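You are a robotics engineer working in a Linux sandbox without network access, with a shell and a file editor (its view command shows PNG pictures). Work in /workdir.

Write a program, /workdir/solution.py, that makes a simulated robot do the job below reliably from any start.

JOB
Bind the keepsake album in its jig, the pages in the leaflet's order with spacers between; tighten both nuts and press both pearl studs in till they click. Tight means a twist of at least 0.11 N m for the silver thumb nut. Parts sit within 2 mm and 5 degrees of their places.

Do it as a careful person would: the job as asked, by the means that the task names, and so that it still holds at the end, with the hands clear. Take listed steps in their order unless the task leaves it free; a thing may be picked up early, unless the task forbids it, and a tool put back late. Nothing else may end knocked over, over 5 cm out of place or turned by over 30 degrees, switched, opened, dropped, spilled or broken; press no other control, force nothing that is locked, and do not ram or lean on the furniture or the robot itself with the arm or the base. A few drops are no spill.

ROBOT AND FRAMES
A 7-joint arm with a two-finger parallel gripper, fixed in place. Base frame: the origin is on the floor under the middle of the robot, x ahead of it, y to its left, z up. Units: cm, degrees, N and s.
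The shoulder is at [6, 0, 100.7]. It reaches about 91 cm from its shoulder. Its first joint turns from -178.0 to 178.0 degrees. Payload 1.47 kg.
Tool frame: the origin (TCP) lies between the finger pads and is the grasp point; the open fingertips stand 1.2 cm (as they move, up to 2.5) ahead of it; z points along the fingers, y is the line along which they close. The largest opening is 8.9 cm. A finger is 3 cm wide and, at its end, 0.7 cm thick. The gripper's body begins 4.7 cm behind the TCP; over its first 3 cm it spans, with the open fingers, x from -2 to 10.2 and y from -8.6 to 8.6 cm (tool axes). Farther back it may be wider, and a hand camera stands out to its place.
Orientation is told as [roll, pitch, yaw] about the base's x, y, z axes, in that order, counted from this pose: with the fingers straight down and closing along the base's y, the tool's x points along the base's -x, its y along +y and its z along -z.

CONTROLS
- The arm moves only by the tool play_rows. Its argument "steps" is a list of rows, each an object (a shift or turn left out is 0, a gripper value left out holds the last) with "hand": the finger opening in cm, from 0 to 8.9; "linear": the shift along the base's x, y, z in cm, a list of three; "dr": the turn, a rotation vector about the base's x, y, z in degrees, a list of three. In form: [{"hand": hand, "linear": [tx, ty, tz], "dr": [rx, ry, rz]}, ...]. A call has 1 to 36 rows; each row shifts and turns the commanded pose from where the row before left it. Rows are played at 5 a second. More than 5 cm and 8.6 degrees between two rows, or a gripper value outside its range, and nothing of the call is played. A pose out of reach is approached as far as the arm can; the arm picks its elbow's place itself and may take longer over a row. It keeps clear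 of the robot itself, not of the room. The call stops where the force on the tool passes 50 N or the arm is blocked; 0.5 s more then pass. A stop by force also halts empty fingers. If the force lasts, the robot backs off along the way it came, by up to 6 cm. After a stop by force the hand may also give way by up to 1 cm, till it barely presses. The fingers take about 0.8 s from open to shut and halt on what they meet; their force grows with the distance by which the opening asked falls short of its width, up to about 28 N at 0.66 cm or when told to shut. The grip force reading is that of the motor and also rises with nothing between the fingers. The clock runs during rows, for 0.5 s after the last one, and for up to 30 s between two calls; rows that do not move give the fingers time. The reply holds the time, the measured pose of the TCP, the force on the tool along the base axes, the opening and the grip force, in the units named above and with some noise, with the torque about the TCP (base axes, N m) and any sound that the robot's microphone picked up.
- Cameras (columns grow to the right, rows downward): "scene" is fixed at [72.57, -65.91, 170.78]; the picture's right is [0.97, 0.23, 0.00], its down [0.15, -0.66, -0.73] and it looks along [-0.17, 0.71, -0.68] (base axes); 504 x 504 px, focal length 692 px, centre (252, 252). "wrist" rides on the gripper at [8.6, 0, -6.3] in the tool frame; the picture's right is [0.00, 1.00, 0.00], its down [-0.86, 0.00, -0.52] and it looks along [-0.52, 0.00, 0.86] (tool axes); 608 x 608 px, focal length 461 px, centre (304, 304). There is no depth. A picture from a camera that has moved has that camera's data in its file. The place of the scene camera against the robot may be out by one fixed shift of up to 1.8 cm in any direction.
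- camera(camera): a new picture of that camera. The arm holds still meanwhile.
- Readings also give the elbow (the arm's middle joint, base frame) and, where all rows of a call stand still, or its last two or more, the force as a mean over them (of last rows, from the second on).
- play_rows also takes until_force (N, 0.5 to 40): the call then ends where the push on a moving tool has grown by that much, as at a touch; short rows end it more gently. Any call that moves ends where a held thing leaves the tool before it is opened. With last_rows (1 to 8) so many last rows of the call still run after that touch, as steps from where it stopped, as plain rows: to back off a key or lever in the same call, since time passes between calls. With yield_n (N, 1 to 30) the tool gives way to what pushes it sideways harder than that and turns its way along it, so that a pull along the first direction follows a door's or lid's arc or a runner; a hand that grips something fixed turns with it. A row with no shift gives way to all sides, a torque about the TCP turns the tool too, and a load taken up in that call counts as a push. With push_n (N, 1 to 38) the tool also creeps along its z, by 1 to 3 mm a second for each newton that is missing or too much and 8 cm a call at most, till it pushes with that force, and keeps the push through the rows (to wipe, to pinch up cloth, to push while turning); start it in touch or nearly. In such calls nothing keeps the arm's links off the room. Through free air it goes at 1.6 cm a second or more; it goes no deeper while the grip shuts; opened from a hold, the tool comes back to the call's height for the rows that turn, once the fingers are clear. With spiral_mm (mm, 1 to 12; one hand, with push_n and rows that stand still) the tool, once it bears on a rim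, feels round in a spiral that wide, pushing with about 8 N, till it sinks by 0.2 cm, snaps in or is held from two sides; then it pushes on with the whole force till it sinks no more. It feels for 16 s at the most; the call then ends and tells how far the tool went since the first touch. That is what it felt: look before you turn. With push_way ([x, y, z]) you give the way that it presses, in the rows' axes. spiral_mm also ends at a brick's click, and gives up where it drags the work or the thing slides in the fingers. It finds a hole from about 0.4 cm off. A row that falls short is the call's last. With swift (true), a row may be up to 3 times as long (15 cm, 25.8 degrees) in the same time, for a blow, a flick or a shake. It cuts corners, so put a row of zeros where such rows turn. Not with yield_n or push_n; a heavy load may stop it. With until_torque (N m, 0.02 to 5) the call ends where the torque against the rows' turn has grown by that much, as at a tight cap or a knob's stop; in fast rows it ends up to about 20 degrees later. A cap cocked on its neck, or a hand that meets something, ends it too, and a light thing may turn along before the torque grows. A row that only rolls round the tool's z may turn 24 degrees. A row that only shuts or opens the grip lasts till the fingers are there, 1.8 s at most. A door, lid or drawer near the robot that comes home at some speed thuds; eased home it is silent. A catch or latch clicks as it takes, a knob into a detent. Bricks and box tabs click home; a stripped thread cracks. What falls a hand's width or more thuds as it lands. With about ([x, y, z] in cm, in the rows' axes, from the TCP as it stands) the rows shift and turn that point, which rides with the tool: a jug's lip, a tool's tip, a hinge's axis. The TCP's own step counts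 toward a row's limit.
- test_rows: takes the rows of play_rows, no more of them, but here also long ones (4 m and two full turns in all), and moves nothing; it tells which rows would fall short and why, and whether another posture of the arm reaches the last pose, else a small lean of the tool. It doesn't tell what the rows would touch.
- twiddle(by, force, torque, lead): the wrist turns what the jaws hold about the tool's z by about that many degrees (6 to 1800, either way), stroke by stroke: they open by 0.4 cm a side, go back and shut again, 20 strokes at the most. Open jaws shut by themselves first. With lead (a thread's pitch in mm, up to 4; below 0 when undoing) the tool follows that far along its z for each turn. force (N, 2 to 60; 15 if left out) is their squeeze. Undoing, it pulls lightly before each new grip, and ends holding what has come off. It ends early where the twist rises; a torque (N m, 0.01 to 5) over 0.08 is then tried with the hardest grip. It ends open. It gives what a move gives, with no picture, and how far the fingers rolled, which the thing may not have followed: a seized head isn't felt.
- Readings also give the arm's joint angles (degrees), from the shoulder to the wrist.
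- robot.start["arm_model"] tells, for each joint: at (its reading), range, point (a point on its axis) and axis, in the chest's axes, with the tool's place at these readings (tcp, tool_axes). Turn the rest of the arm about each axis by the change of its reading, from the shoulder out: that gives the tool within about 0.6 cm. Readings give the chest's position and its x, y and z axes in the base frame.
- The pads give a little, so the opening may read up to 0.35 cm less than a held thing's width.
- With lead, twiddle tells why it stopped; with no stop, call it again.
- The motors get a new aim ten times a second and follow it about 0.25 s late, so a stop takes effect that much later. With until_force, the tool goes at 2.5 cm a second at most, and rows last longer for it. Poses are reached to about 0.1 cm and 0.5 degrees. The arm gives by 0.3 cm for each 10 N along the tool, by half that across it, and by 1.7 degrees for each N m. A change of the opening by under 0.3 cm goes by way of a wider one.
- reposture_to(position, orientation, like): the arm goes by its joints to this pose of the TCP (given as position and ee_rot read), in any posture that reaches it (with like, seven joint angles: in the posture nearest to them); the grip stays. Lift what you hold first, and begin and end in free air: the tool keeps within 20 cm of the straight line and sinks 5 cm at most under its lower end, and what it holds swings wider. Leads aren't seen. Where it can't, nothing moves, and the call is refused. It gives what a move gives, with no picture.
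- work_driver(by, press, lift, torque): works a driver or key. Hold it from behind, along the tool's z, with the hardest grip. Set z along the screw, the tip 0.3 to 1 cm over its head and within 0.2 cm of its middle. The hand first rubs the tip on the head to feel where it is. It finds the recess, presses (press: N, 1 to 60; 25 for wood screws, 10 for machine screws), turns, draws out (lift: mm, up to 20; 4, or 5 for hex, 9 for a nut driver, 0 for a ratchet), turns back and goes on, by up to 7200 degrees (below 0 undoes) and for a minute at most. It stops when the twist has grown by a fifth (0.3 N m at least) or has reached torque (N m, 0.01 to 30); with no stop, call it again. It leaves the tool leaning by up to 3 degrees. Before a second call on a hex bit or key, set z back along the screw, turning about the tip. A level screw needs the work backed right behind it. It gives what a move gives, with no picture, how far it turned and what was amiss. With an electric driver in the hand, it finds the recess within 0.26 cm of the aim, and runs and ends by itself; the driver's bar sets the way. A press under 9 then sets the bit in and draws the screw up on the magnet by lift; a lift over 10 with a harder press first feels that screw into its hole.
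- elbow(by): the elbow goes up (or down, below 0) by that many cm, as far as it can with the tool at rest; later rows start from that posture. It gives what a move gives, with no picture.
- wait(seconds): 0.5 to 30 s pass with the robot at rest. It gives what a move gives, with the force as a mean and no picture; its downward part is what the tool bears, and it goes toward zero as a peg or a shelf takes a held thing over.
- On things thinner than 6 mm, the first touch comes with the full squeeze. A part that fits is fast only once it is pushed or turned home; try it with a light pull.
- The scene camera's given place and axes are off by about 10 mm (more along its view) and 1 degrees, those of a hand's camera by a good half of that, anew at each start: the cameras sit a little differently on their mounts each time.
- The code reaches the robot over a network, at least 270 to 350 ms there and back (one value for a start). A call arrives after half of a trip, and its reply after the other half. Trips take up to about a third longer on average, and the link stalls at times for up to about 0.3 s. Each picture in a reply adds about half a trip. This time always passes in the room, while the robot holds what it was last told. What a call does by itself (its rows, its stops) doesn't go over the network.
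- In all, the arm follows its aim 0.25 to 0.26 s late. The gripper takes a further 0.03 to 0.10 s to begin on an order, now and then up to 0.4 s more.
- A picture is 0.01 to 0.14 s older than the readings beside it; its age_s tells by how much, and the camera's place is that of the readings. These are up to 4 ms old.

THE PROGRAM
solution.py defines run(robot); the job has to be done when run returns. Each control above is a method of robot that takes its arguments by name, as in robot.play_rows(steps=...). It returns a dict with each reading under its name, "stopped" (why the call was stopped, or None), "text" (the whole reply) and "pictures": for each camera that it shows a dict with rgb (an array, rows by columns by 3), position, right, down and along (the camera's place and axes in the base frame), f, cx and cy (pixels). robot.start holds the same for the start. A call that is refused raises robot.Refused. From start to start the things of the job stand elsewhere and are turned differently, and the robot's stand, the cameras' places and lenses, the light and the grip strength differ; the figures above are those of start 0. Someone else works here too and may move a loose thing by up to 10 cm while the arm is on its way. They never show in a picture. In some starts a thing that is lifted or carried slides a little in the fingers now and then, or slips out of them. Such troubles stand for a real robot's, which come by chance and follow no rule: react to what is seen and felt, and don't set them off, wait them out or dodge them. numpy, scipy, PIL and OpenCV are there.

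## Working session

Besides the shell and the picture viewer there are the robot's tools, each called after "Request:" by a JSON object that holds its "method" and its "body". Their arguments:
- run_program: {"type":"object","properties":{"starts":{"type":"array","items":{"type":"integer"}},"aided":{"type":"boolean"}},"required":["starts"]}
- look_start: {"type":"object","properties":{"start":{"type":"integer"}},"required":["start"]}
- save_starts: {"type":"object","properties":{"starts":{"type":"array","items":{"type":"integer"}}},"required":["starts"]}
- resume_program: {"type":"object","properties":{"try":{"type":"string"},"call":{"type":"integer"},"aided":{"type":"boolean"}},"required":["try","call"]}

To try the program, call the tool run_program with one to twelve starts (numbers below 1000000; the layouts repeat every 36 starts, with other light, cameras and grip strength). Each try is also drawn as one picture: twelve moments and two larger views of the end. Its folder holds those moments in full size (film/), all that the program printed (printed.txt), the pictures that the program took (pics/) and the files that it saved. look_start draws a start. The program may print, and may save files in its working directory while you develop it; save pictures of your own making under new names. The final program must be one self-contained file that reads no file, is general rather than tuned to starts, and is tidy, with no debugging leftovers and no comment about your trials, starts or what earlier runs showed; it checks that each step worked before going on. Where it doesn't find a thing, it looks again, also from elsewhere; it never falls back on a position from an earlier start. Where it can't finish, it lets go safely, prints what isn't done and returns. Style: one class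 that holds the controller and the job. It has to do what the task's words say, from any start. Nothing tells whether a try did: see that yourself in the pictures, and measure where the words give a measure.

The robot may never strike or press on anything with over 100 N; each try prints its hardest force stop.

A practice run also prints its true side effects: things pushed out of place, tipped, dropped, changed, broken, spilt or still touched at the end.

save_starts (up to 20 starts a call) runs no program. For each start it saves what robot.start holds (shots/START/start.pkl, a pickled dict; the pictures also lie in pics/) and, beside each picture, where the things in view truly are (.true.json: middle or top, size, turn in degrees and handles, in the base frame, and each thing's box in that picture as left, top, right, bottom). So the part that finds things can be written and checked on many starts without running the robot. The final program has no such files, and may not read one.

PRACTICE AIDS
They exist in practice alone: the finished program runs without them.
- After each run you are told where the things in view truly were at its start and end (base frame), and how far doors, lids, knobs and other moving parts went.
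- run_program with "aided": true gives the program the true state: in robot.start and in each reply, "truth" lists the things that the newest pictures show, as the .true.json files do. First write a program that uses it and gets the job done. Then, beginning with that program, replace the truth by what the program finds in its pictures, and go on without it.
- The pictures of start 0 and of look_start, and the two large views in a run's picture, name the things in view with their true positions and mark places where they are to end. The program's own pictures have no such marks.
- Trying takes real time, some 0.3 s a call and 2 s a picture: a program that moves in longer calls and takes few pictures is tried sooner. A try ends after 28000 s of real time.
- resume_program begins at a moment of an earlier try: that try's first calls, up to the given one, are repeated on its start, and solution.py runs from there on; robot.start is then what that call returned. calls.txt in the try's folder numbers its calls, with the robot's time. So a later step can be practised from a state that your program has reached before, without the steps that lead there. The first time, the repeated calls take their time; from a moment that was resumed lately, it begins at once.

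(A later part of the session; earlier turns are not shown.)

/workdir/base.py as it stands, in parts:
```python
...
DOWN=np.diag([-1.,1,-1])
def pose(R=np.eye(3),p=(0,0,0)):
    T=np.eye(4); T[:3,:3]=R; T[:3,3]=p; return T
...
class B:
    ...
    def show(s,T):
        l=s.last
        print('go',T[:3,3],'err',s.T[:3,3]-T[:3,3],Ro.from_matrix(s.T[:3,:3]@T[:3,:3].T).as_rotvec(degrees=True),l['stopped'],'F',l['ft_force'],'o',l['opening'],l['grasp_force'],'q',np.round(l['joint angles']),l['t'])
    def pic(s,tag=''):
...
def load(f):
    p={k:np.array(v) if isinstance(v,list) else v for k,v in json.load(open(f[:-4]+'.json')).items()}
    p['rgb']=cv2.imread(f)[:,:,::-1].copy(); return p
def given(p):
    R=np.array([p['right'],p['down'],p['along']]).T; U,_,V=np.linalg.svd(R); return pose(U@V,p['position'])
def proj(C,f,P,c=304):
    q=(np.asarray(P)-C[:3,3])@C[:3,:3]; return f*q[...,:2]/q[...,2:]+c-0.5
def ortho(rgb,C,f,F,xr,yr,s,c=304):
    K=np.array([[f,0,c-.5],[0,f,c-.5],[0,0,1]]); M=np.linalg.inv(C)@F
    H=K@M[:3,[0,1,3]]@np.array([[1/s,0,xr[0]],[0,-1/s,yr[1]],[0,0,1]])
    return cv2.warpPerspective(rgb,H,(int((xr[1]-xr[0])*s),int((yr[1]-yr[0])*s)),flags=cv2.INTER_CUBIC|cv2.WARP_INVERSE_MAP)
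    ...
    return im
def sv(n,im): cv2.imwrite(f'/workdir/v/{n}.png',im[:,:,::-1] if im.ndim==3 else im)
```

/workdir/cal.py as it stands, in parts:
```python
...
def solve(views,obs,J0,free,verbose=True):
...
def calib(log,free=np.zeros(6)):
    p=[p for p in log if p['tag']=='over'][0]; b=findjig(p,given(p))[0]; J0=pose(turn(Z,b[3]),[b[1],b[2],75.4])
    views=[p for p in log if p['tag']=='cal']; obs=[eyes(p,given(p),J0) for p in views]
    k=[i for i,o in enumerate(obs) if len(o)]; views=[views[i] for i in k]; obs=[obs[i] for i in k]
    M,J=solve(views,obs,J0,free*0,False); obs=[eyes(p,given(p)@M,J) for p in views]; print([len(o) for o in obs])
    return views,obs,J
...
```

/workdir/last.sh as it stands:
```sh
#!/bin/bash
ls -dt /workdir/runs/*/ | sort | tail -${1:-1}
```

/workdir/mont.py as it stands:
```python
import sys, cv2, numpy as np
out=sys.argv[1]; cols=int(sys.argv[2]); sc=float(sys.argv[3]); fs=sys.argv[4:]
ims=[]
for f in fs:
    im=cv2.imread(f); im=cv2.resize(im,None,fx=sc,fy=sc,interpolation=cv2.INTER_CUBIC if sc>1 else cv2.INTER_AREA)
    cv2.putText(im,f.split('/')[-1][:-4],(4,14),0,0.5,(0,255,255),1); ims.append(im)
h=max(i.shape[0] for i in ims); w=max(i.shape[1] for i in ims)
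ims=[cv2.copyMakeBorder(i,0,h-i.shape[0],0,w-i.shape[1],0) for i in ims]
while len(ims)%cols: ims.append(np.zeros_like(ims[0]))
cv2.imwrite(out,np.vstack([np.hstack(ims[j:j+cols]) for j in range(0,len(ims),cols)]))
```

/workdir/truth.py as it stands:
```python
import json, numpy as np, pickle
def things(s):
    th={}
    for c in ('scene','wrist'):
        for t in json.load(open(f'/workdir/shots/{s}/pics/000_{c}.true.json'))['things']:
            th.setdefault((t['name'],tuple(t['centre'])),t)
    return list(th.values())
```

```bash
cd /workdir; for d in $(./last.sh 2); do python3 - $d <<'E'
import cal
from cal import *
log=pickle.load(open(sys.argv[1]+'/log.pkl','rb')); views,obs,J=calib(log)
solve(views,obs,J,np.zeros(6)); solve(views,obs,J,np.array([1,1,1,0,0,0]))
print(np.array([p['T'][:3,3]-(given(p)@np.linalg.inv(CAM))[:3,3] for p in views]).T)
cal.given=lambda p:p['T']@CAM
solve(views,obs,J,np.zeros(6))
print([t['centre'] for p in log for t in p['truth'] if t['name']=='back cover'][:1])
E
done; python3 mont.py v/a.png 5 0.66 $(for d in $(./last.sh 2); do ls $d/pics/*wrist.png | sed -n '11,15p'; done)
```

```text
[12, 12, 12, 12, 12, 12, 12, 12]
med 0.165 rot [0.332 0.282 0.213] t [ 0.02   0.14  -0.343] J [48.729 28.553 75.456] tilt [-0.21  -0.035] yaw -44.97 e [0. 0. 0. 0. 0. 0.]
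    [[0.0, 0.2], [0.3, -0.2], [-0.2, -0.1], [0.1, 0.0], [-0.5, 0.2], [0.1, -0.3], [-0.2, 0.1], [0.2, -0.1]]
med 0.165 rot [0.378 0.301 0.216] t [ 0.012  0.157 -0.353] J [48.728 28.552 75.457] tilt [-0.234 -0.025] yaw -44.96 e [-0.004 -0.     0.001  0.     0.     0.   ]
    [[0.0, 0.2], [0.2, -0.2], [-0.2, -0.0], [0.2, -0.0], [-0.5, 0.2], [0.1, -0.3], [-0.2, 0.0], [0.2, -0.0]]
[[-0.013  0.009 -0.038  0.01  -0.009  0.045  0.04   0.024]
 [ 0.114  0.088  0.099  0.097  0.113  0.118  0.069  0.091]
 [-0.038 -0.033 -0.033 -0.005 -0.026  0.008 -0.014 -0.011]]
med 0.202 rot [0.275 0.343 0.17 ] t [ 0.005  0.115 -0.281] J [48.716 28.634 75.371] tilt [-0.059 -0.072] yaw -45.0 e [0. 0. 0. 0. 0. 0.]
    [[0.1, 0.5], [-0.1, 0.0], [0.1, -0.4], [0.1, -0.4], [-0.4, 0.1], [0.5, 0.2], [-0.2, 0.1], [0.0, -0.3]]
[[48.8, 28.7, 77.2]]
[12, 12, 12, 12, 12, 12, 12, 12]
med 0.074 rot [ 0.355 -0.151  0.103] t [0.288 0.894 0.805] J [45.176 32.066 75.44 ] tilt [-0.118 -0.004] yaw -45.09 e [0. 0. 0. 0. 0. 0.]
    [[0.3, -0.1], [-0.1, -0.0], [-0.1, 0.1], [-0.1, 0.0], [0.3, 0.0], [-0.1, -0.0], [-0.0, 0.0], [0.0, 0.0]]
med 0.069 rot [ 0.331 -0.158  0.101] t [0.29  0.886 0.785] J [45.176 32.066 75.439] tilt [-0.11  -0.001] yaw -45.09 e [ 0.002 -0.     0.001  0.     0.     0.   ]
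    [[0.3, -0.1], [-0.1, -0.1], [-0.1, 0.1], [-0.1, 0.0], [0.3, 0.0], [-0.1, -0.0], [-0.0, 0.0], [0.0, 0.0]]
[[ 0.121  0.146  0.055 -0.025 -0.136 -0.164 -0.098 -0.092]
 [-0.002 -0.06   0.03  -0.068 -0.055  0.1    0.192  0.286]
 [ 0.061 -0.005  0.112  0.059  0.002  0.075  0.099  0.033]]
med 0.217 rot [ 0.515 -0.186  0.006] t [0.302 0.725 0.919] J [45.177 32.18  75.345] tilt [ 0.045 -0.132] yaw -45.04 e [0. 0. 0. 0. 0. 0.]
    [[0.2, -0.0], [0.2, -0.3], [-0.6, 0.1], [0.1, 0.6], [-0.2, -0.1], [0.3, -0.1], [-0.5, -0.2], [0.3, 0.2]]
[[45.2, 32.3, 77.2]]
```

View /workdir/v/a.png

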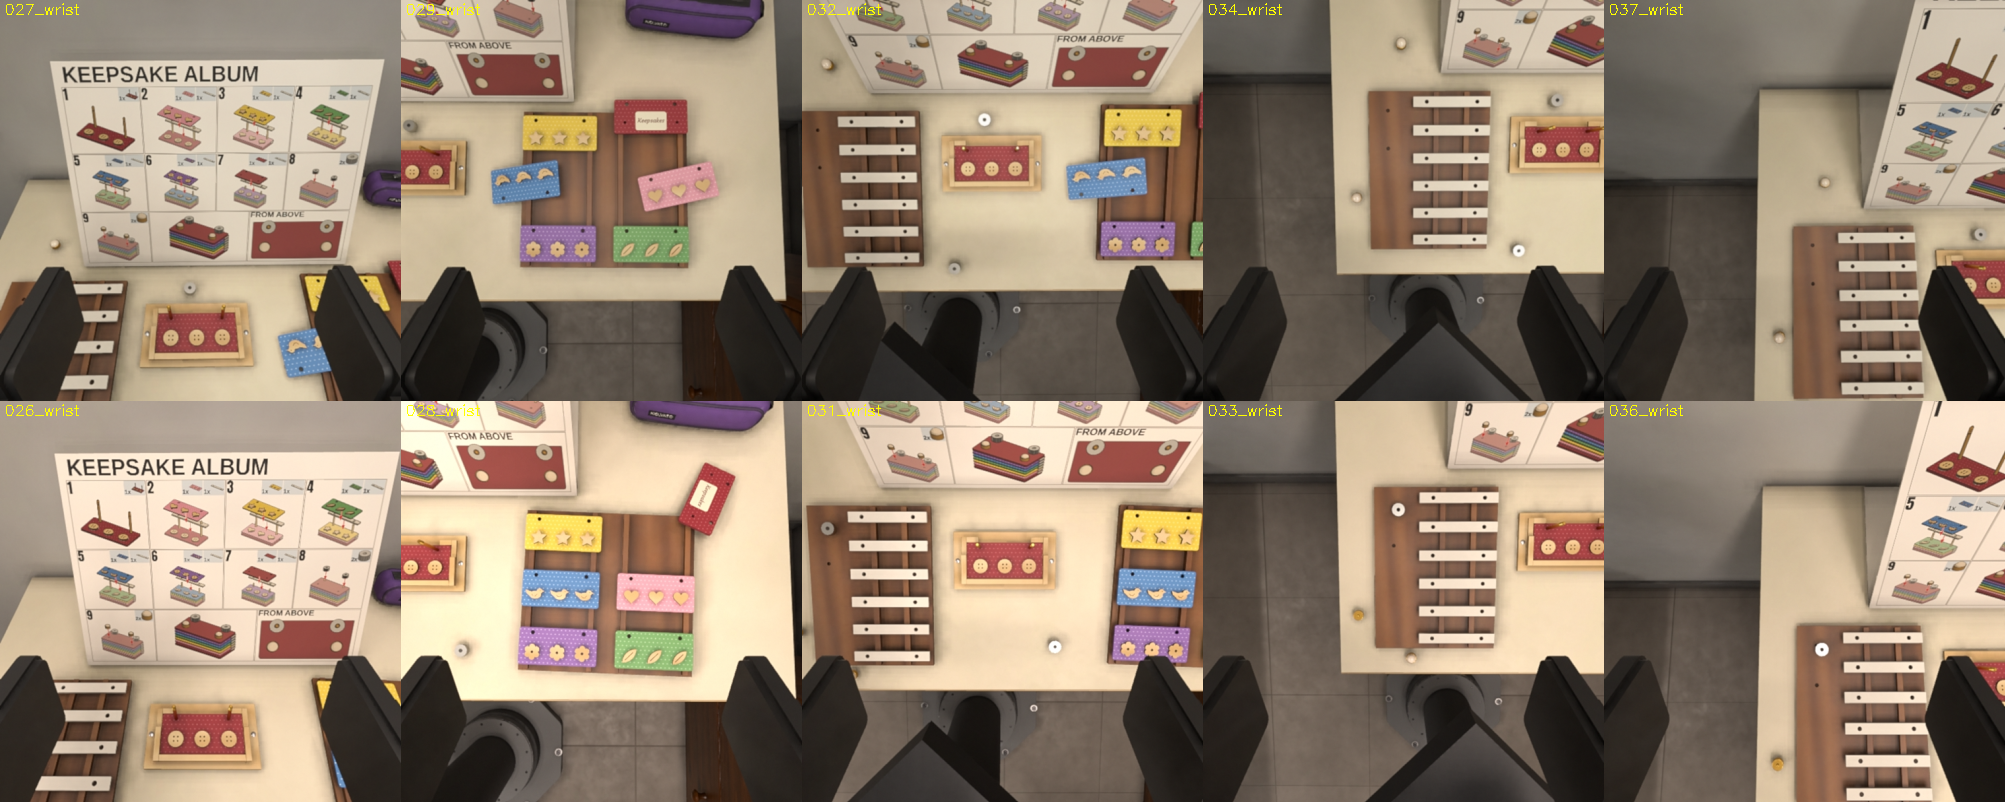

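```bash
cd /workdir; python3 - <<'E'
from base import *
tiles=[]
for s in range(36):
    best={}
    for c in ('scene','wrist'):
        im=cv2.imread(f'shots/{s}/pics/000_{c}.png')
        for t in json.load(open(f'shots/{s}/pics/000_{c}.true.json'))['things']:
            if 'stud' in t['name'] and 'box' in t:
                l,tp,r,b=t['box']; w=min(r-l,b-tp); k=tuple(t['centre'])
                if k not in best or w>best[k][0]:
                    best[k]=(w,cv2.resize(cv2.getRectSubPix(im,(2*w+4,2*w+4),((l+r)/2,(tp+b)/2)),(100,100),interpolation=cv2.INTER_CUBIC))
    for w,a in best.values(): cv2.putText(a,str(s),(2,12),0,.45,(0,0,255),1); tiles.append(a)
for f,x,y in [('033',235,325),('036',263,550),('033',316,390),('031',84,416)]:
    im=cv2.imread(f'runs/007_start8/pics/{f}_wrist.png'); tiles.append(cv2.resize(cv2.getRectSubPix(im,(40,40),(x,y)),(100,100),interpolation=cv2.INTER_CUBIC))
while len(tiles)%14: tiles.append(tiles[0]*0)
cv2.imwrite('v/a.png',np.vstack([np.hstack(tiles[j:j+14]) for j in range(0,len(tiles),14)]))
log=pickle.load(open('runs/007_start8/log.pkl','rb'))
print([t for t in log[-8]['truth'] if 'stud' in t['name']])
E
```

```text
[{'name': 'pearl stud', 'centre': [16.7, 36.4, 74.8], 'size': [1.5, 1.5, 1.5], 'yaw': 37.0, 'tilt': 0, 'foot_top_z': [74.0, 75.5]}, {'name': 'pearl stud', 'centre': [15.7, 46.6, 74.8], 'size': [1.5, 1.5, 1.5], 'yaw': -93.0, 'tilt': 180, 'foot_top_z': [74.0, 75.5]}]
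```

View /workdir/v/a.png

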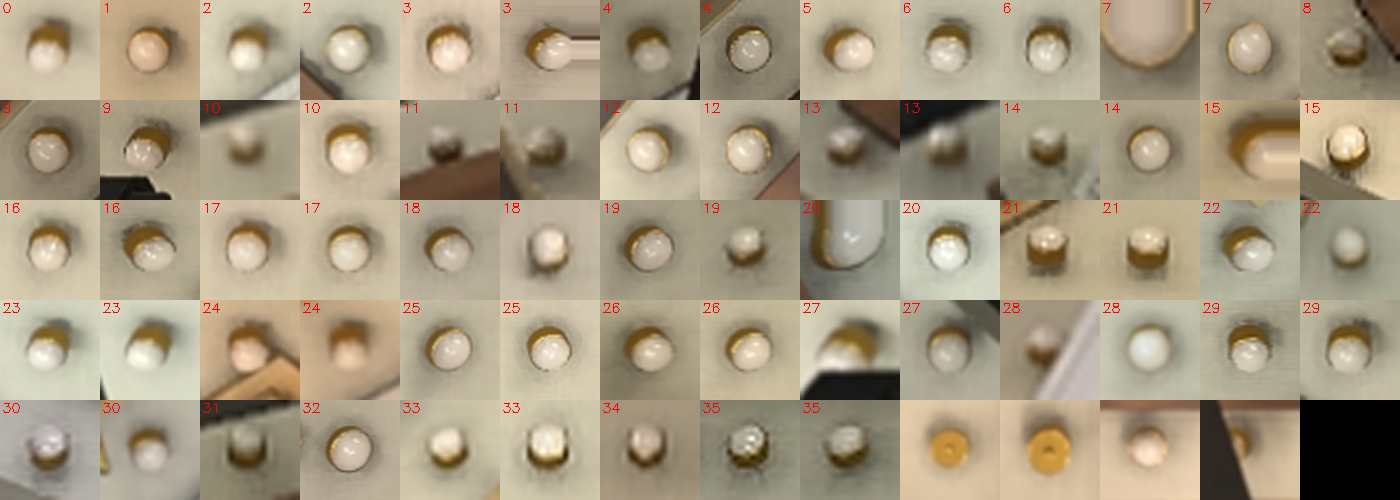

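```bash
cd /workdir; cat > fing.py <<'E'
import cal
from cal import *
rows=[]
for d in ('007_start8','007_start34'):
    log=pickle.load(open(f'runs/{d}/log.pkl','rb')); cal.given=given; views,obs,J=calib(log)
    M,J=solve(views,obs,J,np.zeros(6),False); cal.given=lambda p:p['T']@CAM; M2,J2=solve(views,obs,J,np.zeros(6),False)
    H=[p for p in log if p['tag']=='hand']; r=[]
    for p in (H[0],H[2],H[5]):
        o=p['opening']; im=(255*(p['rgb']/255.)**.6).astype(np.uint8); S=2; y0=320
        im=cv2.resize(im[y0:,:350],None,fx=S,fy=S,interpolation=cv2.INTER_CUBIC)
        tip=1.2+np.sqrt(5.5**2-(max(o,0)/2-0.72)**2)-np.sqrt(5.5**2-(4.45-.72)**2)
        for MM,col in((M,(255,0,0)),(M2,(0,255,0))):
            for x in(-1.5,1.5):
                for y in (o/2,o/2+.7):
                    for z in(tip,tip-4):
                        for sg in(-1,1):
                            q=(proj(CAM@MM,p['f'],np.array([x,sg*y,z]))-[0,y0]+.5)*S-.5; cv2.circle(im,tuple(q.round().astype(int)),2,col,-1)
        r.append(im); print(o,tip)
    rows.append(np.hstack(r))
sv('a',np.vstack(rows))
E
python3 fing.py
```

```text
[12, 12, 12, 12, 12, 12, 12, 12]
8.87 1.213791077651047
5.2 2.3267957114178675
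0.0 2.6107512095883108
[12, 12, 12, 12, 12, 12, 12, 12]
8.91 1.1953801209523416
5.22 2.3231474816361537
0.0 2.6107512095883108
```

View /workdir/v/a.png

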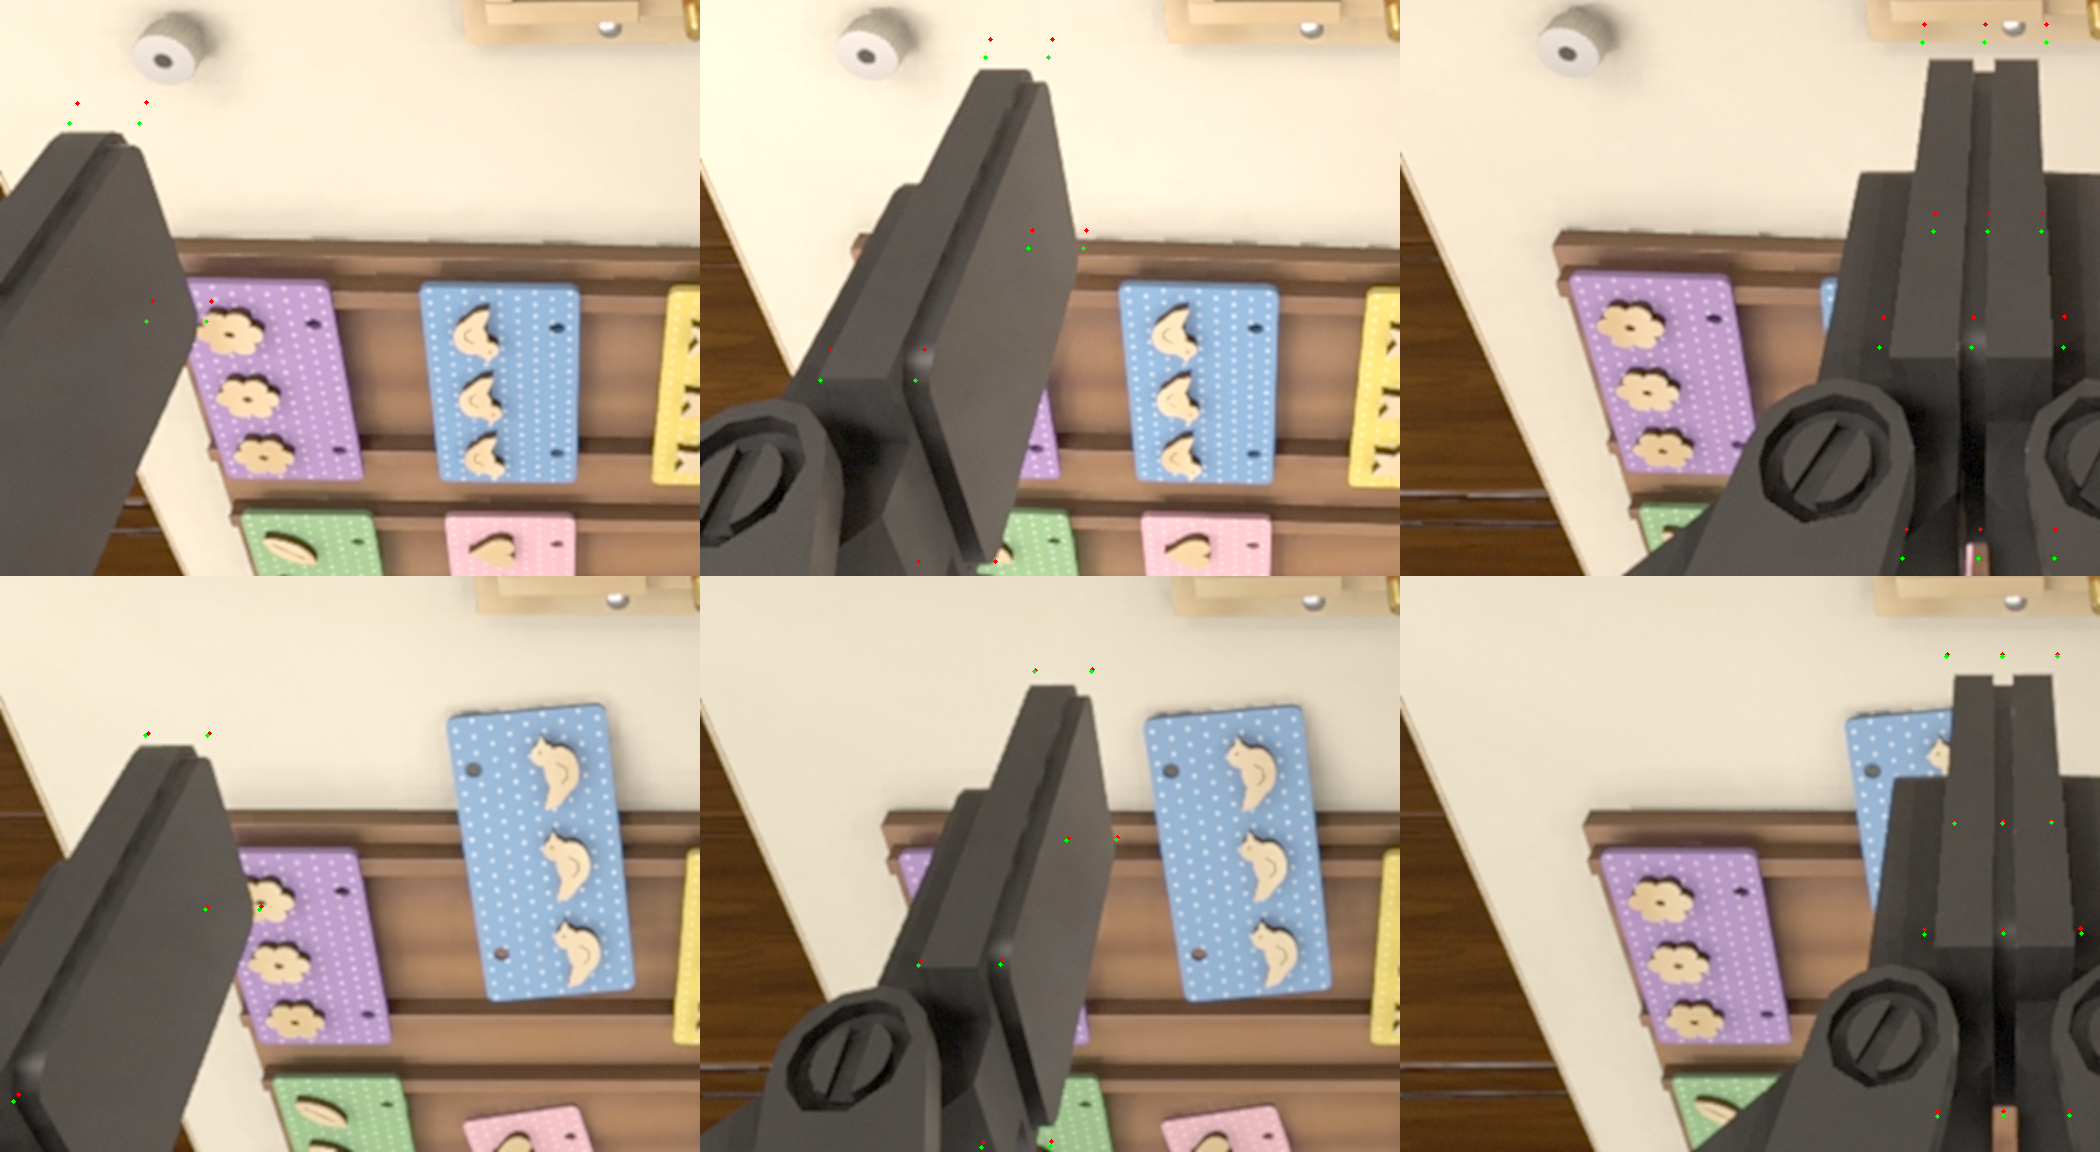

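```bash
cd /workdir; python3 - <<'E'
from base import *
L=[]
for s,plane in((23,'yz'),(2,'yz'),(5,'xz'),(8,'xz')):
    d=pickle.load(open(f'shots/{s}/start.pkl','rb')); p=d['pictures']['scene']
    T=pose(DOWN,d['position']); C=given(p); print(s,(np.linalg.inv(T)@C)[:3,3])
    F=T@pose(np.array([[0,1,0],[0,0,-1],[-1,0,0]]).T if plane=='yz' else np.array([[1,0,0],[0,0,-1],[0,1,0]]).T)
    xr=(-13,13); yr=(-4,34); im=ortho(p['rgb'],C,p['f'],F,xr,yr,19,252); im=(255*(im/255.)**.7).astype(np.uint8)
    for x in range(-12,13,2):
        for y in range(-4,34,2): cv2.circle(im,((x+13)*19,(34-y)*19),2 if x%10==0 and y%10==0 else 1,(255,0,0) if x%10==0 or y%10==0 else (0,200,0),-1)
    L.append(im)
sv('a',np.hstack(L))
E
```

```text
23 [ 48.5  -13.09 -18.09]
2 [ 53.95  -2.96 -11.86]
5 [-19.57 -46.77 -36.78]
8 [-34.51 -86.64 -80.72]
```

View /workdir/v/a.png

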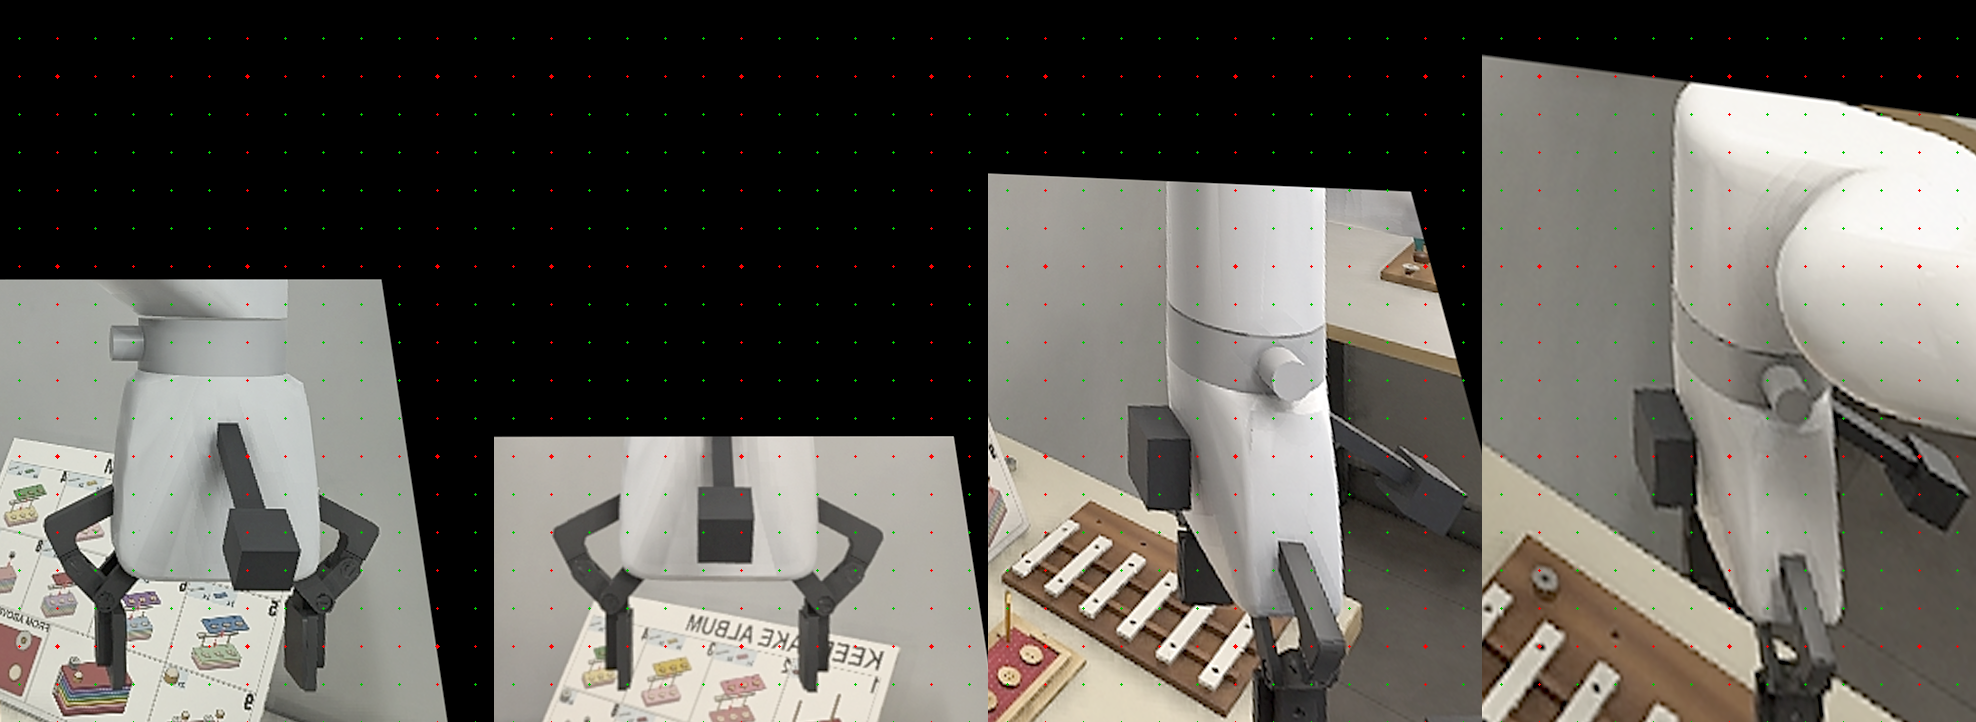

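```bash
cd /workdir; python3 - <<'E'
from truth import *
from base import *
S=np.array([6,0,100.7])
def spare(tcp,z):
    f=tcp-24.7*z; d=S-f; h=d@z; rho=np.linalg.norm(d-h*z); return 64.8-np.hypot(rho-7.6,h)
for s in range(36):
    for t in things(s):
        if 'front' not in t['name']: continue
        c=np.array(t['centre']); r=(c-S)[:2]; rad=np.linalg.norm(r); az=np.degrees(np.arctan2(r[1],r[0]))
        rel=(t['yaw']-az+90)%180-90; out=[]
        for mis,off,mx in((0,0,45),(0,4,45),(0,4,60),(20,3,55)):
            a=np.radians(az+np.sign(rel)*max(abs(rel)-mis,0)); l=np.array([np.cos(a),np.sin(a),0]); a0=np.radians(az+rel); l0=np.array([np.cos(a0),np.sin(a0),0])
            out.append(max(spare(c-off*l0+1.5*np.cos(th)*l*(th>0)*0-2.2*(z:=l*np.sin(th)-Z*np.cos(th))+Z*1.0*np.sin(th),z) for th in np.radians(np.arange(0,mx+1,5))))
        print(s,f'r{rad:.0f} rel{rel:.0f} t{t["tilt"]}',np.round(out,1),'' if out[2]>.5 else 'DRAG')
E
```

```text
0 r85 rel-83 t11 [-11.4 -11.4 -11.4  -5.6] DRAG
1 r81 rel71 t32 [-5.  -4.7 -4.7  1.9] DRAG
2 r84 rel-70 t10 [-7.4 -7.  -7.  -0.5] DRAG
3 r81 rel-66 t0 [-3.4 -2.7 -2.7  3.5] DRAG
4 r80 rel57 t24 [0.1 1.5 2.  7.1] 
5 r73 rel-72 t0 [2.3 2.5 2.5 9. ] 
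6 r84 rel-31 t19 [2.  5.1 6.7 7.4] 
7 r77 rel-49 t9 [ 5.7  7.6  8.4 12.3] 
8 r77 rel13 t10 [10.3 14.1 15.2 14.3] 
9 r76 rel-56 t20 [ 4.8  6.2  6.6 11.7] 
10 r86 rel41 t12 [-1.6  0.9  2.2  4.7] 
11 r81 rel-15 t9 [ 6.5 10.2 11.5 10.6] 
12 r76 rel5 t12 [11.6 15.5 16.3 15.4] 
13 r81 rel51 t4 [1.4 3.2 4.  8.1] 
14 r75 rel66 t10 [2.9 3.5 3.5 9.8] 
15 r80 rel7 t15 [ 7.5 11.4 12.4 11.4] 
16 r78 rel-58 t6 [1.6 2.9 3.3 8.7] 
17 r80 rel11 t5 [ 7.5 11.3 12.3 11.4] 
18 r80 rel-82 t15 [-7.1 -7.1 -7.1 -1.4] DRAG
19 r84 rel-42 t11 [0.2 2.7 4.  6.6] 
20 r80 rel40 t0 [ 4.   6.6  7.9 10.2] 
21 r77 rel-60 t0 [2.6 3.7 3.9 9.6] 
22 r73 rel-51 t15 [ 8.6 10.3 11.  15.4] 
23 r84 rel-13 t9 [4.2 8.  9.3 8.3] 
24 r82 rel40 t10 [2.5 5.1 6.4 8.6] 
25 r81 rel76 t26 [-6.7 -6.6 -6.6 -0.1] DRAG
26 r80 rel-56 t0 [0.3 1.7 2.1 7.1] 
27 r75 rel38 t13 [10.  12.6 13.9 15.9] 
28 r83 rel-73 t0 [-7.7 -7.5 -7.5 -1. ] DRAG
29 r71 rel-27 t8 [15.  18.2 19.7 19.8] 
30 r85 rel-83 t18 [-12.3 -12.3 -12.3  -6.7] DRAG
31 r55 rel-33 t0 [29.8 32.5 33.2 34.4] 
32 r38 rel-5 t0 [47.1 50.2 50.2 49.4] 
33 r74 rel25 t7 [12.2 15.6 17.  16.9] 
34 r74 rel-52 t0 [ 7.8  9.4 10.1 14.6] 
35 r81 rel-84 t6 [-8.1 -8.1 -8.1 -2.9] DRAG
```

```bash
mkdir -p /workdir/src; cd /workdir; cat > src/00_head.py <<'E'
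"""Binds the keepsake album: spacers and pages onto the posts, the cover, two nuts, two studs.

Lengths are in cm and angles in degrees. Poses are 4 x 4 matrices in the base frame. The frame of
a flat part lies in the middle of its upper face, with x along it and y toward its post holes.
The frame of a nut or a stud lies in the middle of its cylinder, with z up through its top.
"""
from itertools import product
from types import SimpleNamespace as Record

import cv2
import numpy as np
from scipy.optimize import least_squares, linear_sum_assignment
from scipy.spatial.transform import Rotation

X, Y, Z = np.eye(3)


def pose(axes=np.eye(3), place=(0, 0, 0)):
    matrix = np.eye(4)
    matrix[:3, :3], matrix[:3, 3] = axes, place
    return matrix


def shift(x=0, y=0, z=0):
    return pose(place=(x, y, z))


def turn(vector):
    """The rotation matrix of a rotation vector."""
    return cv2.Rodrigues(np.radians(np.asarray(vector, float)))[0]


def turn_between(axes, goal):
    return Rotation.from_matrix(goal[:3, :3] @ axes[:3, :3].T).as_rotvec(degrees=True)


def nudge(frame, step):
    """The frame after a turn (step[:3]) and a shift (step[3:]) in its own axes."""
    return frame @ pose(turn(step[:3]), step[3:6])


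def carry(frame, points):
    return np.asarray(points, float) @ frame[:3, :3].T + frame[:3, 3]


def local(frame, points):
    return (np.asarray(points, float) - frame[:3, 3]) @ frame[:3, :3]


def moved(frame, vector):
    return pose(frame[:3, :3], frame[:3, 3] + vector)


def length(vector):
    return np.linalg.norm(vector, axis=-1)


def unit(vector):
    return vector / np.maximum(length(vector), 1e-9)[..., None]


def bearing(vector):
    return np.degrees(np.arctan2(vector[..., 1], vector[..., 0]))


def angle(one, other):
    return np.degrees(np.arccos(np.clip(np.sum(unit(one) * unit(other), -1), -1, 1)))


def swing(start, goal):
    """The shortest rotation vector that takes one direction to another."""
    return unit(np.cross(start, goal)) * angle(start, goal)


def lattice(*axes):
    return np.array(list(product(*axes)), float)


E
cat > src/01_const.py <<'E'
# The robot.
DOWN = np.diag([-1.0, 1.0, -1.0])
SHOULDER = np.array([6.0, 0.0, 100.7])
UPPER_ARM, FOREARM, WRIST_OFFSET, HAND_LENGTH = 29.77, 35.12, 7.6, 24.7
FOREARM_SKEW = 12.75
CAMERA_MOUNT = pose(np.array([[0, 1, 0], [-0.856, 0, -0.517], [-0.517, 0, 0.856]]).T,
                    (8.64, 0, -6.35))
WIDE_OPEN = 8.9
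USUAL_TABLE_HEIGHT = 75.0

# The kit.
PAGE_LENGTH, PAGE_WIDTH, ORNAMENT = 11.0, 5.2, 0.4
POST_X, POST_Y, POST_TOP, BACK_COVER_TOP = 3.6, 1.9, 5.7, 1.0
BUTTON_X, BUTTON_Y, BUTTON_RADIUS, BUTTON_EYE = 3.5, -0.7, 1.05, 0.26
E
cat > src/10_arm.py <<'E'


class AlbumBinder:
    """The controller of the arm and its hand camera, and the job that they do."""

    def __init__(self, robot):
        self.robot = robot
        self.reading = self.tool = self.aim = None
        self.note(robot.start)
        self.mount = CAMERA_MOUNT
        self.tint = np.zeros(3, np.float32)
        self.jig = None
        self.table = USUAL_TABLE_HEIGHT
        self.fixtures = {}
        self.parts = []

    # ---------------------------------------------------------------- the arm

    def note(self, reply, aim=None):
        """Keeps a reply's readings, and the commanded pose as long as the arm follows it."""
        self.reading = reply
        axes = Rotation.from_euler("xyz", reply["ee_rot"], degrees=True).as_matrix()
        self.tool = pose(axes @ DOWN, reply["position"])
        follows = (aim is not None and not reply["stopped"]
                   and length(aim[:3, 3] - self.tool[:3, 3]) < 0.5
                   and length(turn_between(aim, self.tool)) < 1.2)
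        self.aim = aim if follows else self.tool
        return reply

    def play(self, path, hand=None, step=4.0, rest=1, **options):
        """Goes through the poses in straight lines and returns why it stopped, if it did."""
        rows, last = [], self.aim
        for goal in path:
            way, rotation = goal[:3, 3] - last[:3, 3], turn_between(last, goal)
            count = int(max(1, np.ceil(length(way) / step), np.ceil(length(rotation) / 8.4)))
            rows += [({"linear": list(way / count), "dr": list(rotation / count)},
                      pose(turn(rotation * k / count) @ last[:3, :3], last[:3, 3] + way * k / count))
                     for k in range(1, count + 1)]
            last = goal
        rows += [({}, last) for _ in range(rest)]
        if hand is not None:
            rows[0][0]["hand"] = float(hand)
        for first in range(0, len(rows), 36):
            steps, aims = zip(*rows[first:first + 36])
            if self.note(self.robot.play_rows(steps=list(steps), **options), aims[-1])["stopped"]:
                break
        return self.reading["stopped"]

    def set_hand(self, opening):
        self.play([], hand=opening, rest=3)

    def corrected(self, goal):
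        """The pose to command so that the arm's present lag puts the tool at the goal."""
        return pose(turn(turn_between(self.tool, self.aim)) @ goal[:3, :3],
                    goal[:3, 3] + self.aim[:3, 3] - self.tool[:3, 3])

    @staticmethod
    def posture(tool):
        """The arm with its elbow up at this pose: spare reach, wrist point, joints 6 and 7."""
        along = tool[:3, 2]
        heel = tool[:3, 3] - HAND_LENGTH * along
        forearm = unit(heel - SHOULDER)
        for _ in range(4):
            back = -unit(forearm - (forearm @ along) * along)
            wrist = heel + WRIST_OFFSET * back
            span = length(wrist - SHOULDER)
            cosine = (span ** 2 + FOREARM ** 2 - UPPER_ARM ** 2) / (2 * span * FOREARM)
            dip = np.degrees(np.arccos(min(cosine, 1))) + FOREARM_SKEW
            line = unit(wrist - SHOULDER)
            forearm = turn(unit(np.cross(Z, line)) * dip) @ line
        roll = bearing(tool[:3, :3].T @ -back)
        return Record(spare=UPPER_ARM + FOREARM - span, wrist=wrist, forearm=forearm,
                      bend=angle(forearm, along), roll=-roll)

    def reaches(self, tool, spare=0.6):
        arm = self.posture(tool)
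        return arm.spare > spare and 15 < arm.bend < 150 and abs(arm.roll) < 160

    @staticmethod
    def tool_axes(yaw, lean=0, roll=0):
        """Fingers down, turned by yaw; a lean swings the fingertips toward the camera's side."""
        return turn(Z * yaw) @ DOWN @ turn(Y * lean) @ turn(X * roll)
E
cat > src/20_cam.py <<'E'

    # ---------------------------------------------------------------- pictures

    def view_of(self, picture, camera=None):
        """A picture with its camera's pose and its colours as log R/G, log B/G and log G."""
        if camera is None:
            axes = np.array([picture[key] for key in ("right", "down", "along")]).T
            camera = pose(axes, picture["position"])
        rgb = np.asarray(picture["rgb"], np.float32)
        red, green, blue = cv2.split(np.log(cv2.GaussianBlur(rgb, (0, 0), 0.7) + 4))
        return Record(rgb=rgb, colour=np.dstack([red - green, blue - green, green]) - self.tint,
                      camera=camera, focal=picture["f"], tool=self.tool,
                      centre=np.array([picture["cx"], picture["cy"]]) - 0.5,
                      opening=self.reading["opening"])

    def snap(self):
        picture = self.robot.camera(camera="wrist")["pictures"]["wrist"]
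        return self.view_of(picture, self.tool @ self.mount)

    @staticmethod
    def project(view, points):
        seen = local(view.camera, points)
        return view.focal * seen[..., :2] / np.maximum(seen[..., 2:], 0.1) + view.centre

    @staticmethod
    def flatten(view, image, frame, half, scale):
        """The image as it lies on the frame's xy plane; columns run along x and rows along y."""
        lens = np.array([[view.focal, 0, view.centre[0]], [0, view.focal, view.centre[1]], [0, 0, 1]])
        grid = np.array([[1 / scale, 0, -half[0]], [0, 1 / scale, -half[1]], [0, 0, 1]])
        warp = lens @ (np.linalg.inv(view.camera) @ frame)[:3, [0, 1, 3]] @ grid
        size = (round(2 * half[0] * scale) + 1, round(2 * half[1] * scale) + 1)
        return cv2.warpPerspective(image, warp, size, flags=cv2.INTER_LINEAR | cv2.WARP_INVERSE_MAP)

    def looking(self, target, distance, axes, pixel=(0, -40)):
        """The tool pose with these axes that shows the target that far from the picture's middle."""
        ray = axes @ self.mount[:3, :3] @ unit(np.array([*pixel, 460.0]))
        return pose(axes, target - distance * ray - axes @ self.mount[:3, 3])

    def match(self, view, image, frame, half, shape, reach, yaws, scale=3):
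        """Correlates a shape with an image on a plane; returns the peaks as (score, pose).

        shape(x, y) gives the expected value and the weight of each point within reach of it.
        """
        flat = self.flatten(view, image, frame, half, scale)
        size = int(reach * scale)
        y, x = np.mgrid[-size:size + 1, -size:size + 1] / scale
        best, best_yaw = np.zeros_like(flat), np.zeros_like(flat)
        for yaw in yaws:
            cos, sin = np.cos(np.radians(yaw)), np.sin(np.radians(yaw))
            value, weight = (a.astype(np.float32) for a in shape(cos * x + sin * y, cos * y - sin * x))
            value, weight = cv2.GaussianBlur(value, (0, 0), 0.7), weight / weight.sum()
            value -= (value * weight).sum()
            mean, square, joint = (cv2.filter2D(a, -1, b, borderType=cv2.BORDER_CONSTANT) for a, b in
                                   ((flat, weight), (flat * flat, weight), (flat, value * weight)))
            score = joint / np.sqrt((square - mean ** 2 + 0.02) * (value ** 2 * weight).sum())
            best_yaw[score > best] = yaw
            best = np.maximum(best, score)
        peaks = np.argwhere((best == cv2.dilate(best, np.ones((2 * scale + 1,) * 2))) & (best > 0.3))
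        found = [(best[row, column], nudge(frame, (0, 0, best_yaw[row, column],
                                                   column / scale - half[0], row / scale - half[1], 0)))
                 for row, column in peaks]
        return sorted(found, key=lambda peak: -peak[0])
E
cat > src/30_cal.py <<'E'

    # ---------------------------------------------------------------- the jig and the camera

    def spot_jig(self, view):
        """The rough pose of the red back cover with its three buttons, or None."""
        def back_cover(x, y):
            button = np.hypot(np.minimum(abs(x), abs(abs(x) - BUTTON_X)), y - BUTTON_Y) < BUTTON_RADIUS
            card = (abs(x) < PAGE_LENGTH / 2) & (abs(y) < PAGE_WIDTH / 2)
            return card & ~button, (abs(x) < 6.3) & (abs(y) < 3.4)

        redness = view.colour[..., 0] + 1.2 * np.minimum(view.colour[..., 1] + 0.1, 0)
        found = self.match(view, np.clip((redness - 0.3) / 0.4, 0, 1), shift(40, 0, self.table + 0.5),
                           (55, 85), back_cover, 7.5, range(0, 360, 8))
        return found[0][1] if found and found[0][0] > 0.63 else None

    def button_eyes(self, view, buttons):
        """The buttons' thread holes near this pose: their places in that frame and their pixels."""
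        scale, half = 25, (6, 3)
        flat = cv2.GaussianBlur(self.flatten(view, view.rgb[..., :2].mean(2), buttons, half, scale), (0, 0), 1)
        disc = cv2.getStructuringElement(cv2.MORPH_ELLIPSE, (9, 9))
        dark = cv2.morphologyEx(flat, cv2.MORPH_BLACKHAT, disc)
        corners = lattice((-1, 1), (-1, 1)) * BUTTON_EYE
        fours = np.min([np.roll(dark, (corner * scale).round().astype(int), (0, 1))
                        for corner in corners], 0)
        grid = np.dstack(np.mgrid[:dark.shape[0], :dark.shape[1]][::-1]) / scale - half
        places, pixels = [], []
        for middle in lattice((-BUTTON_X, 0, BUTTON_X), (BUTTON_Y,)):
            near = fours * (length(grid - middle) < 1.7)
            for corner in corners if near.max() > 10 else ():
                eye = grid.reshape(-1, 2)[near.argmax()] + corner
                for _ in range(3):
                    patch = length(grid - eye) < 0.2
                    eye = np.average(grid[patch], 0, np.maximum(dark[patch] - 0.3 * dark[patch].max(), 1e-6))
                places.append((*(middle + corner), 0))
                pixels.append(self.project(view, carry(buttons, (*eye, 0))))
        return np.reshape(places, (-1, 3)), np.reshape(pixels, (-1, 2))

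    def adjust(self, views, buttons):
        """Fits the camera's mount and the buttons' pose to the views; returns the pose and misses."""
        eyes = [self.button_eyes(view, buttons) for view in views]
        mount = self.mount

        def misses(step):
            self.mount = nudge(mount, step[:6])
            for view in views:
                view.camera = view.tool @ self.mount
            frame = nudge(buttons, (0, 0, *step[6:]))
            return np.concatenate([(self.project(view, carry(frame, places)) - pixels).ravel()
                                   for view, (places, pixels) in zip(views, eyes)] + [0.3 * step[:6]])

        step = least_squares(misses, np.zeros(10), loss="cauchy", f_scale=1.0).x
        return nudge(buttons, (0, 0, *step[6:])), abs(misses(step)[:-6])

    def calibrate(self, buttons):
        """Looks at the buttons from many sides to find the camera's true mount and the jig."""
        yaw, views = bearing(buttons[:3, 0]), []
        for side, lean, roll, pixel in ((0, 0, 0, (0, -50)), (0, 28, 0, (-100, 60)),
                                        (0, -15, -10, (-100, -160)), (-55, 15, 0, (130, -120)),
                                        (-90, 25, 0, (0, -120)), (-125, 10, 0, (-130, -120)),
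                                        (-180, 0, 0, (0, -50)), (-180, 25, -10, (0, 50))):
            tool = self.looking(buttons[:3, 3], 20.5, self.tool_axes(yaw + side, lean, roll), pixel)
            if self.reaches(tool):
                self.play([tool], rest=2)
                views.append(self.snap())
        for _ in range(3):
            buttons, misses = self.adjust(views, buttons)
        if (misses < 1).sum() < 90:
            raise RuntimeError("the hand camera could not be calibrated on the back cover")
        self.jig = buttons @ shift(z=-BACK_COVER_TOP - ORNAMENT)
        self.table = self.jig[2, 3]
        return misses
E
cat > build.sh <<'E'
#!/bin/bash
cd /workdir; cat src/*.py > main.py
E
chmod +x build.sh; ./build.sh
cat > dev.py <<'E'
import sys, pickle, copy; sys.path.insert(0,'/workdir')
from main import *
np.set_printoptions(precision=2,suppress=True,linewidth=220)
class Dev(AlbumBinder):
    verbose=True
    def play(s,path,**k):
        r=super().play(path,**k); l=s.reading
        if s.verbose:
            g=path[-1] if len(path) else s.tool
            print('  play',s.tool[:3,3],'err',s.tool[:3,3]-g[:3,3],turn_between(g,s.tool).round(1),r or '','F',l['ft_force'],'o',l['opening'],l['grasp_force'],'q67',l['joint angles'][5:],f"{s.posture(s.tool).bend:.0f} {s.posture(s.tool).roll:.0f}",l['t'])
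        return r
    def snap(s):
        v=super().snap(); s.n=getattr(s,'n',0)+1
        pickle.dump(dict(rgb=v.rgb.astype(np.uint8),tool=v.tool,opening=v.opening,mount=s.mount,jig=s.jig,tint=s.tint),open(f'v{s.n:03d}.pkl','wb')); return v
def loadview(f):
    d=pickle.load(open(f,'rb')); b=AlbumBinder(Record(start=dict(ee_rot=[0,0,0],position=[0,0,0],opening=d['opening'],stopped=None)))
    b.tool=d['tool']; b.mount=d['mount']; b.jig=d['jig']; b.tint=d['tint']
    if b.jig is not None: b.table=b.jig[2,3]
    return b,b.view_of(dict(rgb=d['rgb'],f=460.7,cx=304,cy=304),d['tool']@d['mount'])
def sv(n,im): cv2.imwrite(f'/workdir/v/{n}.png',np.clip(im,0,255).astype(np.uint8)[:,:,::-1])
def quickstart(c):
    robot=c.robot; c.verbose=False
    J=c.spot_jig(c.view_of(robot.start['pictures']['scene']))
    c.note(robot.reposture_to(position=[40,22,106],orientation=[0,0,-45],like=[33,-5,0,105,0,75,-100]))
    c.play([c.looking(J[:3,3],35,c.tool_axes(-45,25))],rest=2); J=c.spot_jig(c.snap())
    m=c.calibrate(J); print('cal',np.median(m),(m<1).sum(),len(m),c.jig[:3,3],bearing(c.jig[:3,0]),(np.linalg.inv(CAMERA_MOUNT)@c.mount)[:3,3]); c.verbose=True
E
cat > solution.py <<'E'
import sys; sys.path.insert(0,'/workdir')
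from dev import *
def run(robot):
    c=Dev(robot); quickstart(c); J=c.jig
    A=c.tool_axes
    c.play([pose(A(-135),carry(J,(0,-5,14)))])
    stud=np.array([53.1,20.7,74.8]); nut=np.array([34.7,54,75.3])
    for lean,d in((0,14),(-18,14)):
        c.play([c.looking(stud,d,A(-135,lean),(0,-60))],rest=2); c.snap()
    P=carry(J,(0,-10,0))
    c.play([pose(A(-135),P+[0,0,8])]); c.play([pose(A(-45),P+[0,0,8])])
    for o in (8.9,7,5.2,3.5,1.6,0):
        c.play([pose(A(-45),P+[0,0,3.4])],hand=o,rest=3)
        c.play([pose(A(-45),P+[0,0,0.5])],step=0.15,until_force=1.5); print(c.reading['text'][:0]); c.note(robot.wait(seconds=1)); print('TIP',c.reading['opening'],c.tool[2,3]-c.table,c.reading['ft_force'])
        c.play([moved(c.aim,Z)])
    for lean in (20,40):
        c.play([pose(A(-45,lean),P+[0,0,4])]); c.play([pose(A(-45,lean),P+[0,0,0.5])],step=0.15,until_force=1.5); c.note(robot.wait(seconds=1)); print('TIP lean',lean,c.tool[2,3]-c.table,c.reading['ft_force'])
        c.play([moved(c.aim,Z)])
    c.play([pose(A(-45),P+[0,0,12])],hand=8.9)
    for lean,d in((0,15),(25,15)):
        c.play([c.looking(nut,d,A(-135,lean),(0,-60))],rest=2); c.snap()
    c.play([pose(A(-135),carry(J,(-17,0,25)))])
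    c.play([c.looking(carry(J,(-18,-3,1)),32,A(-135,31),(0,-20))],rest=2); c.snap()
    c.play([c.looking(carry(J,(30,-3,1)),36,A(-135,31),(0,-20))],rest=2); c.snap()
    c.play([c.looking(np.array([88.8,16.9,75.3]),22,A(-170,55),(0,-20))],rest=2); c.snap()
    c.play([c.looking(np.array([88.8,16.9,75.3]),26,A(-170,75),(0,-20))],rest=2); c.snap()
E
```

```text
(no output)
```

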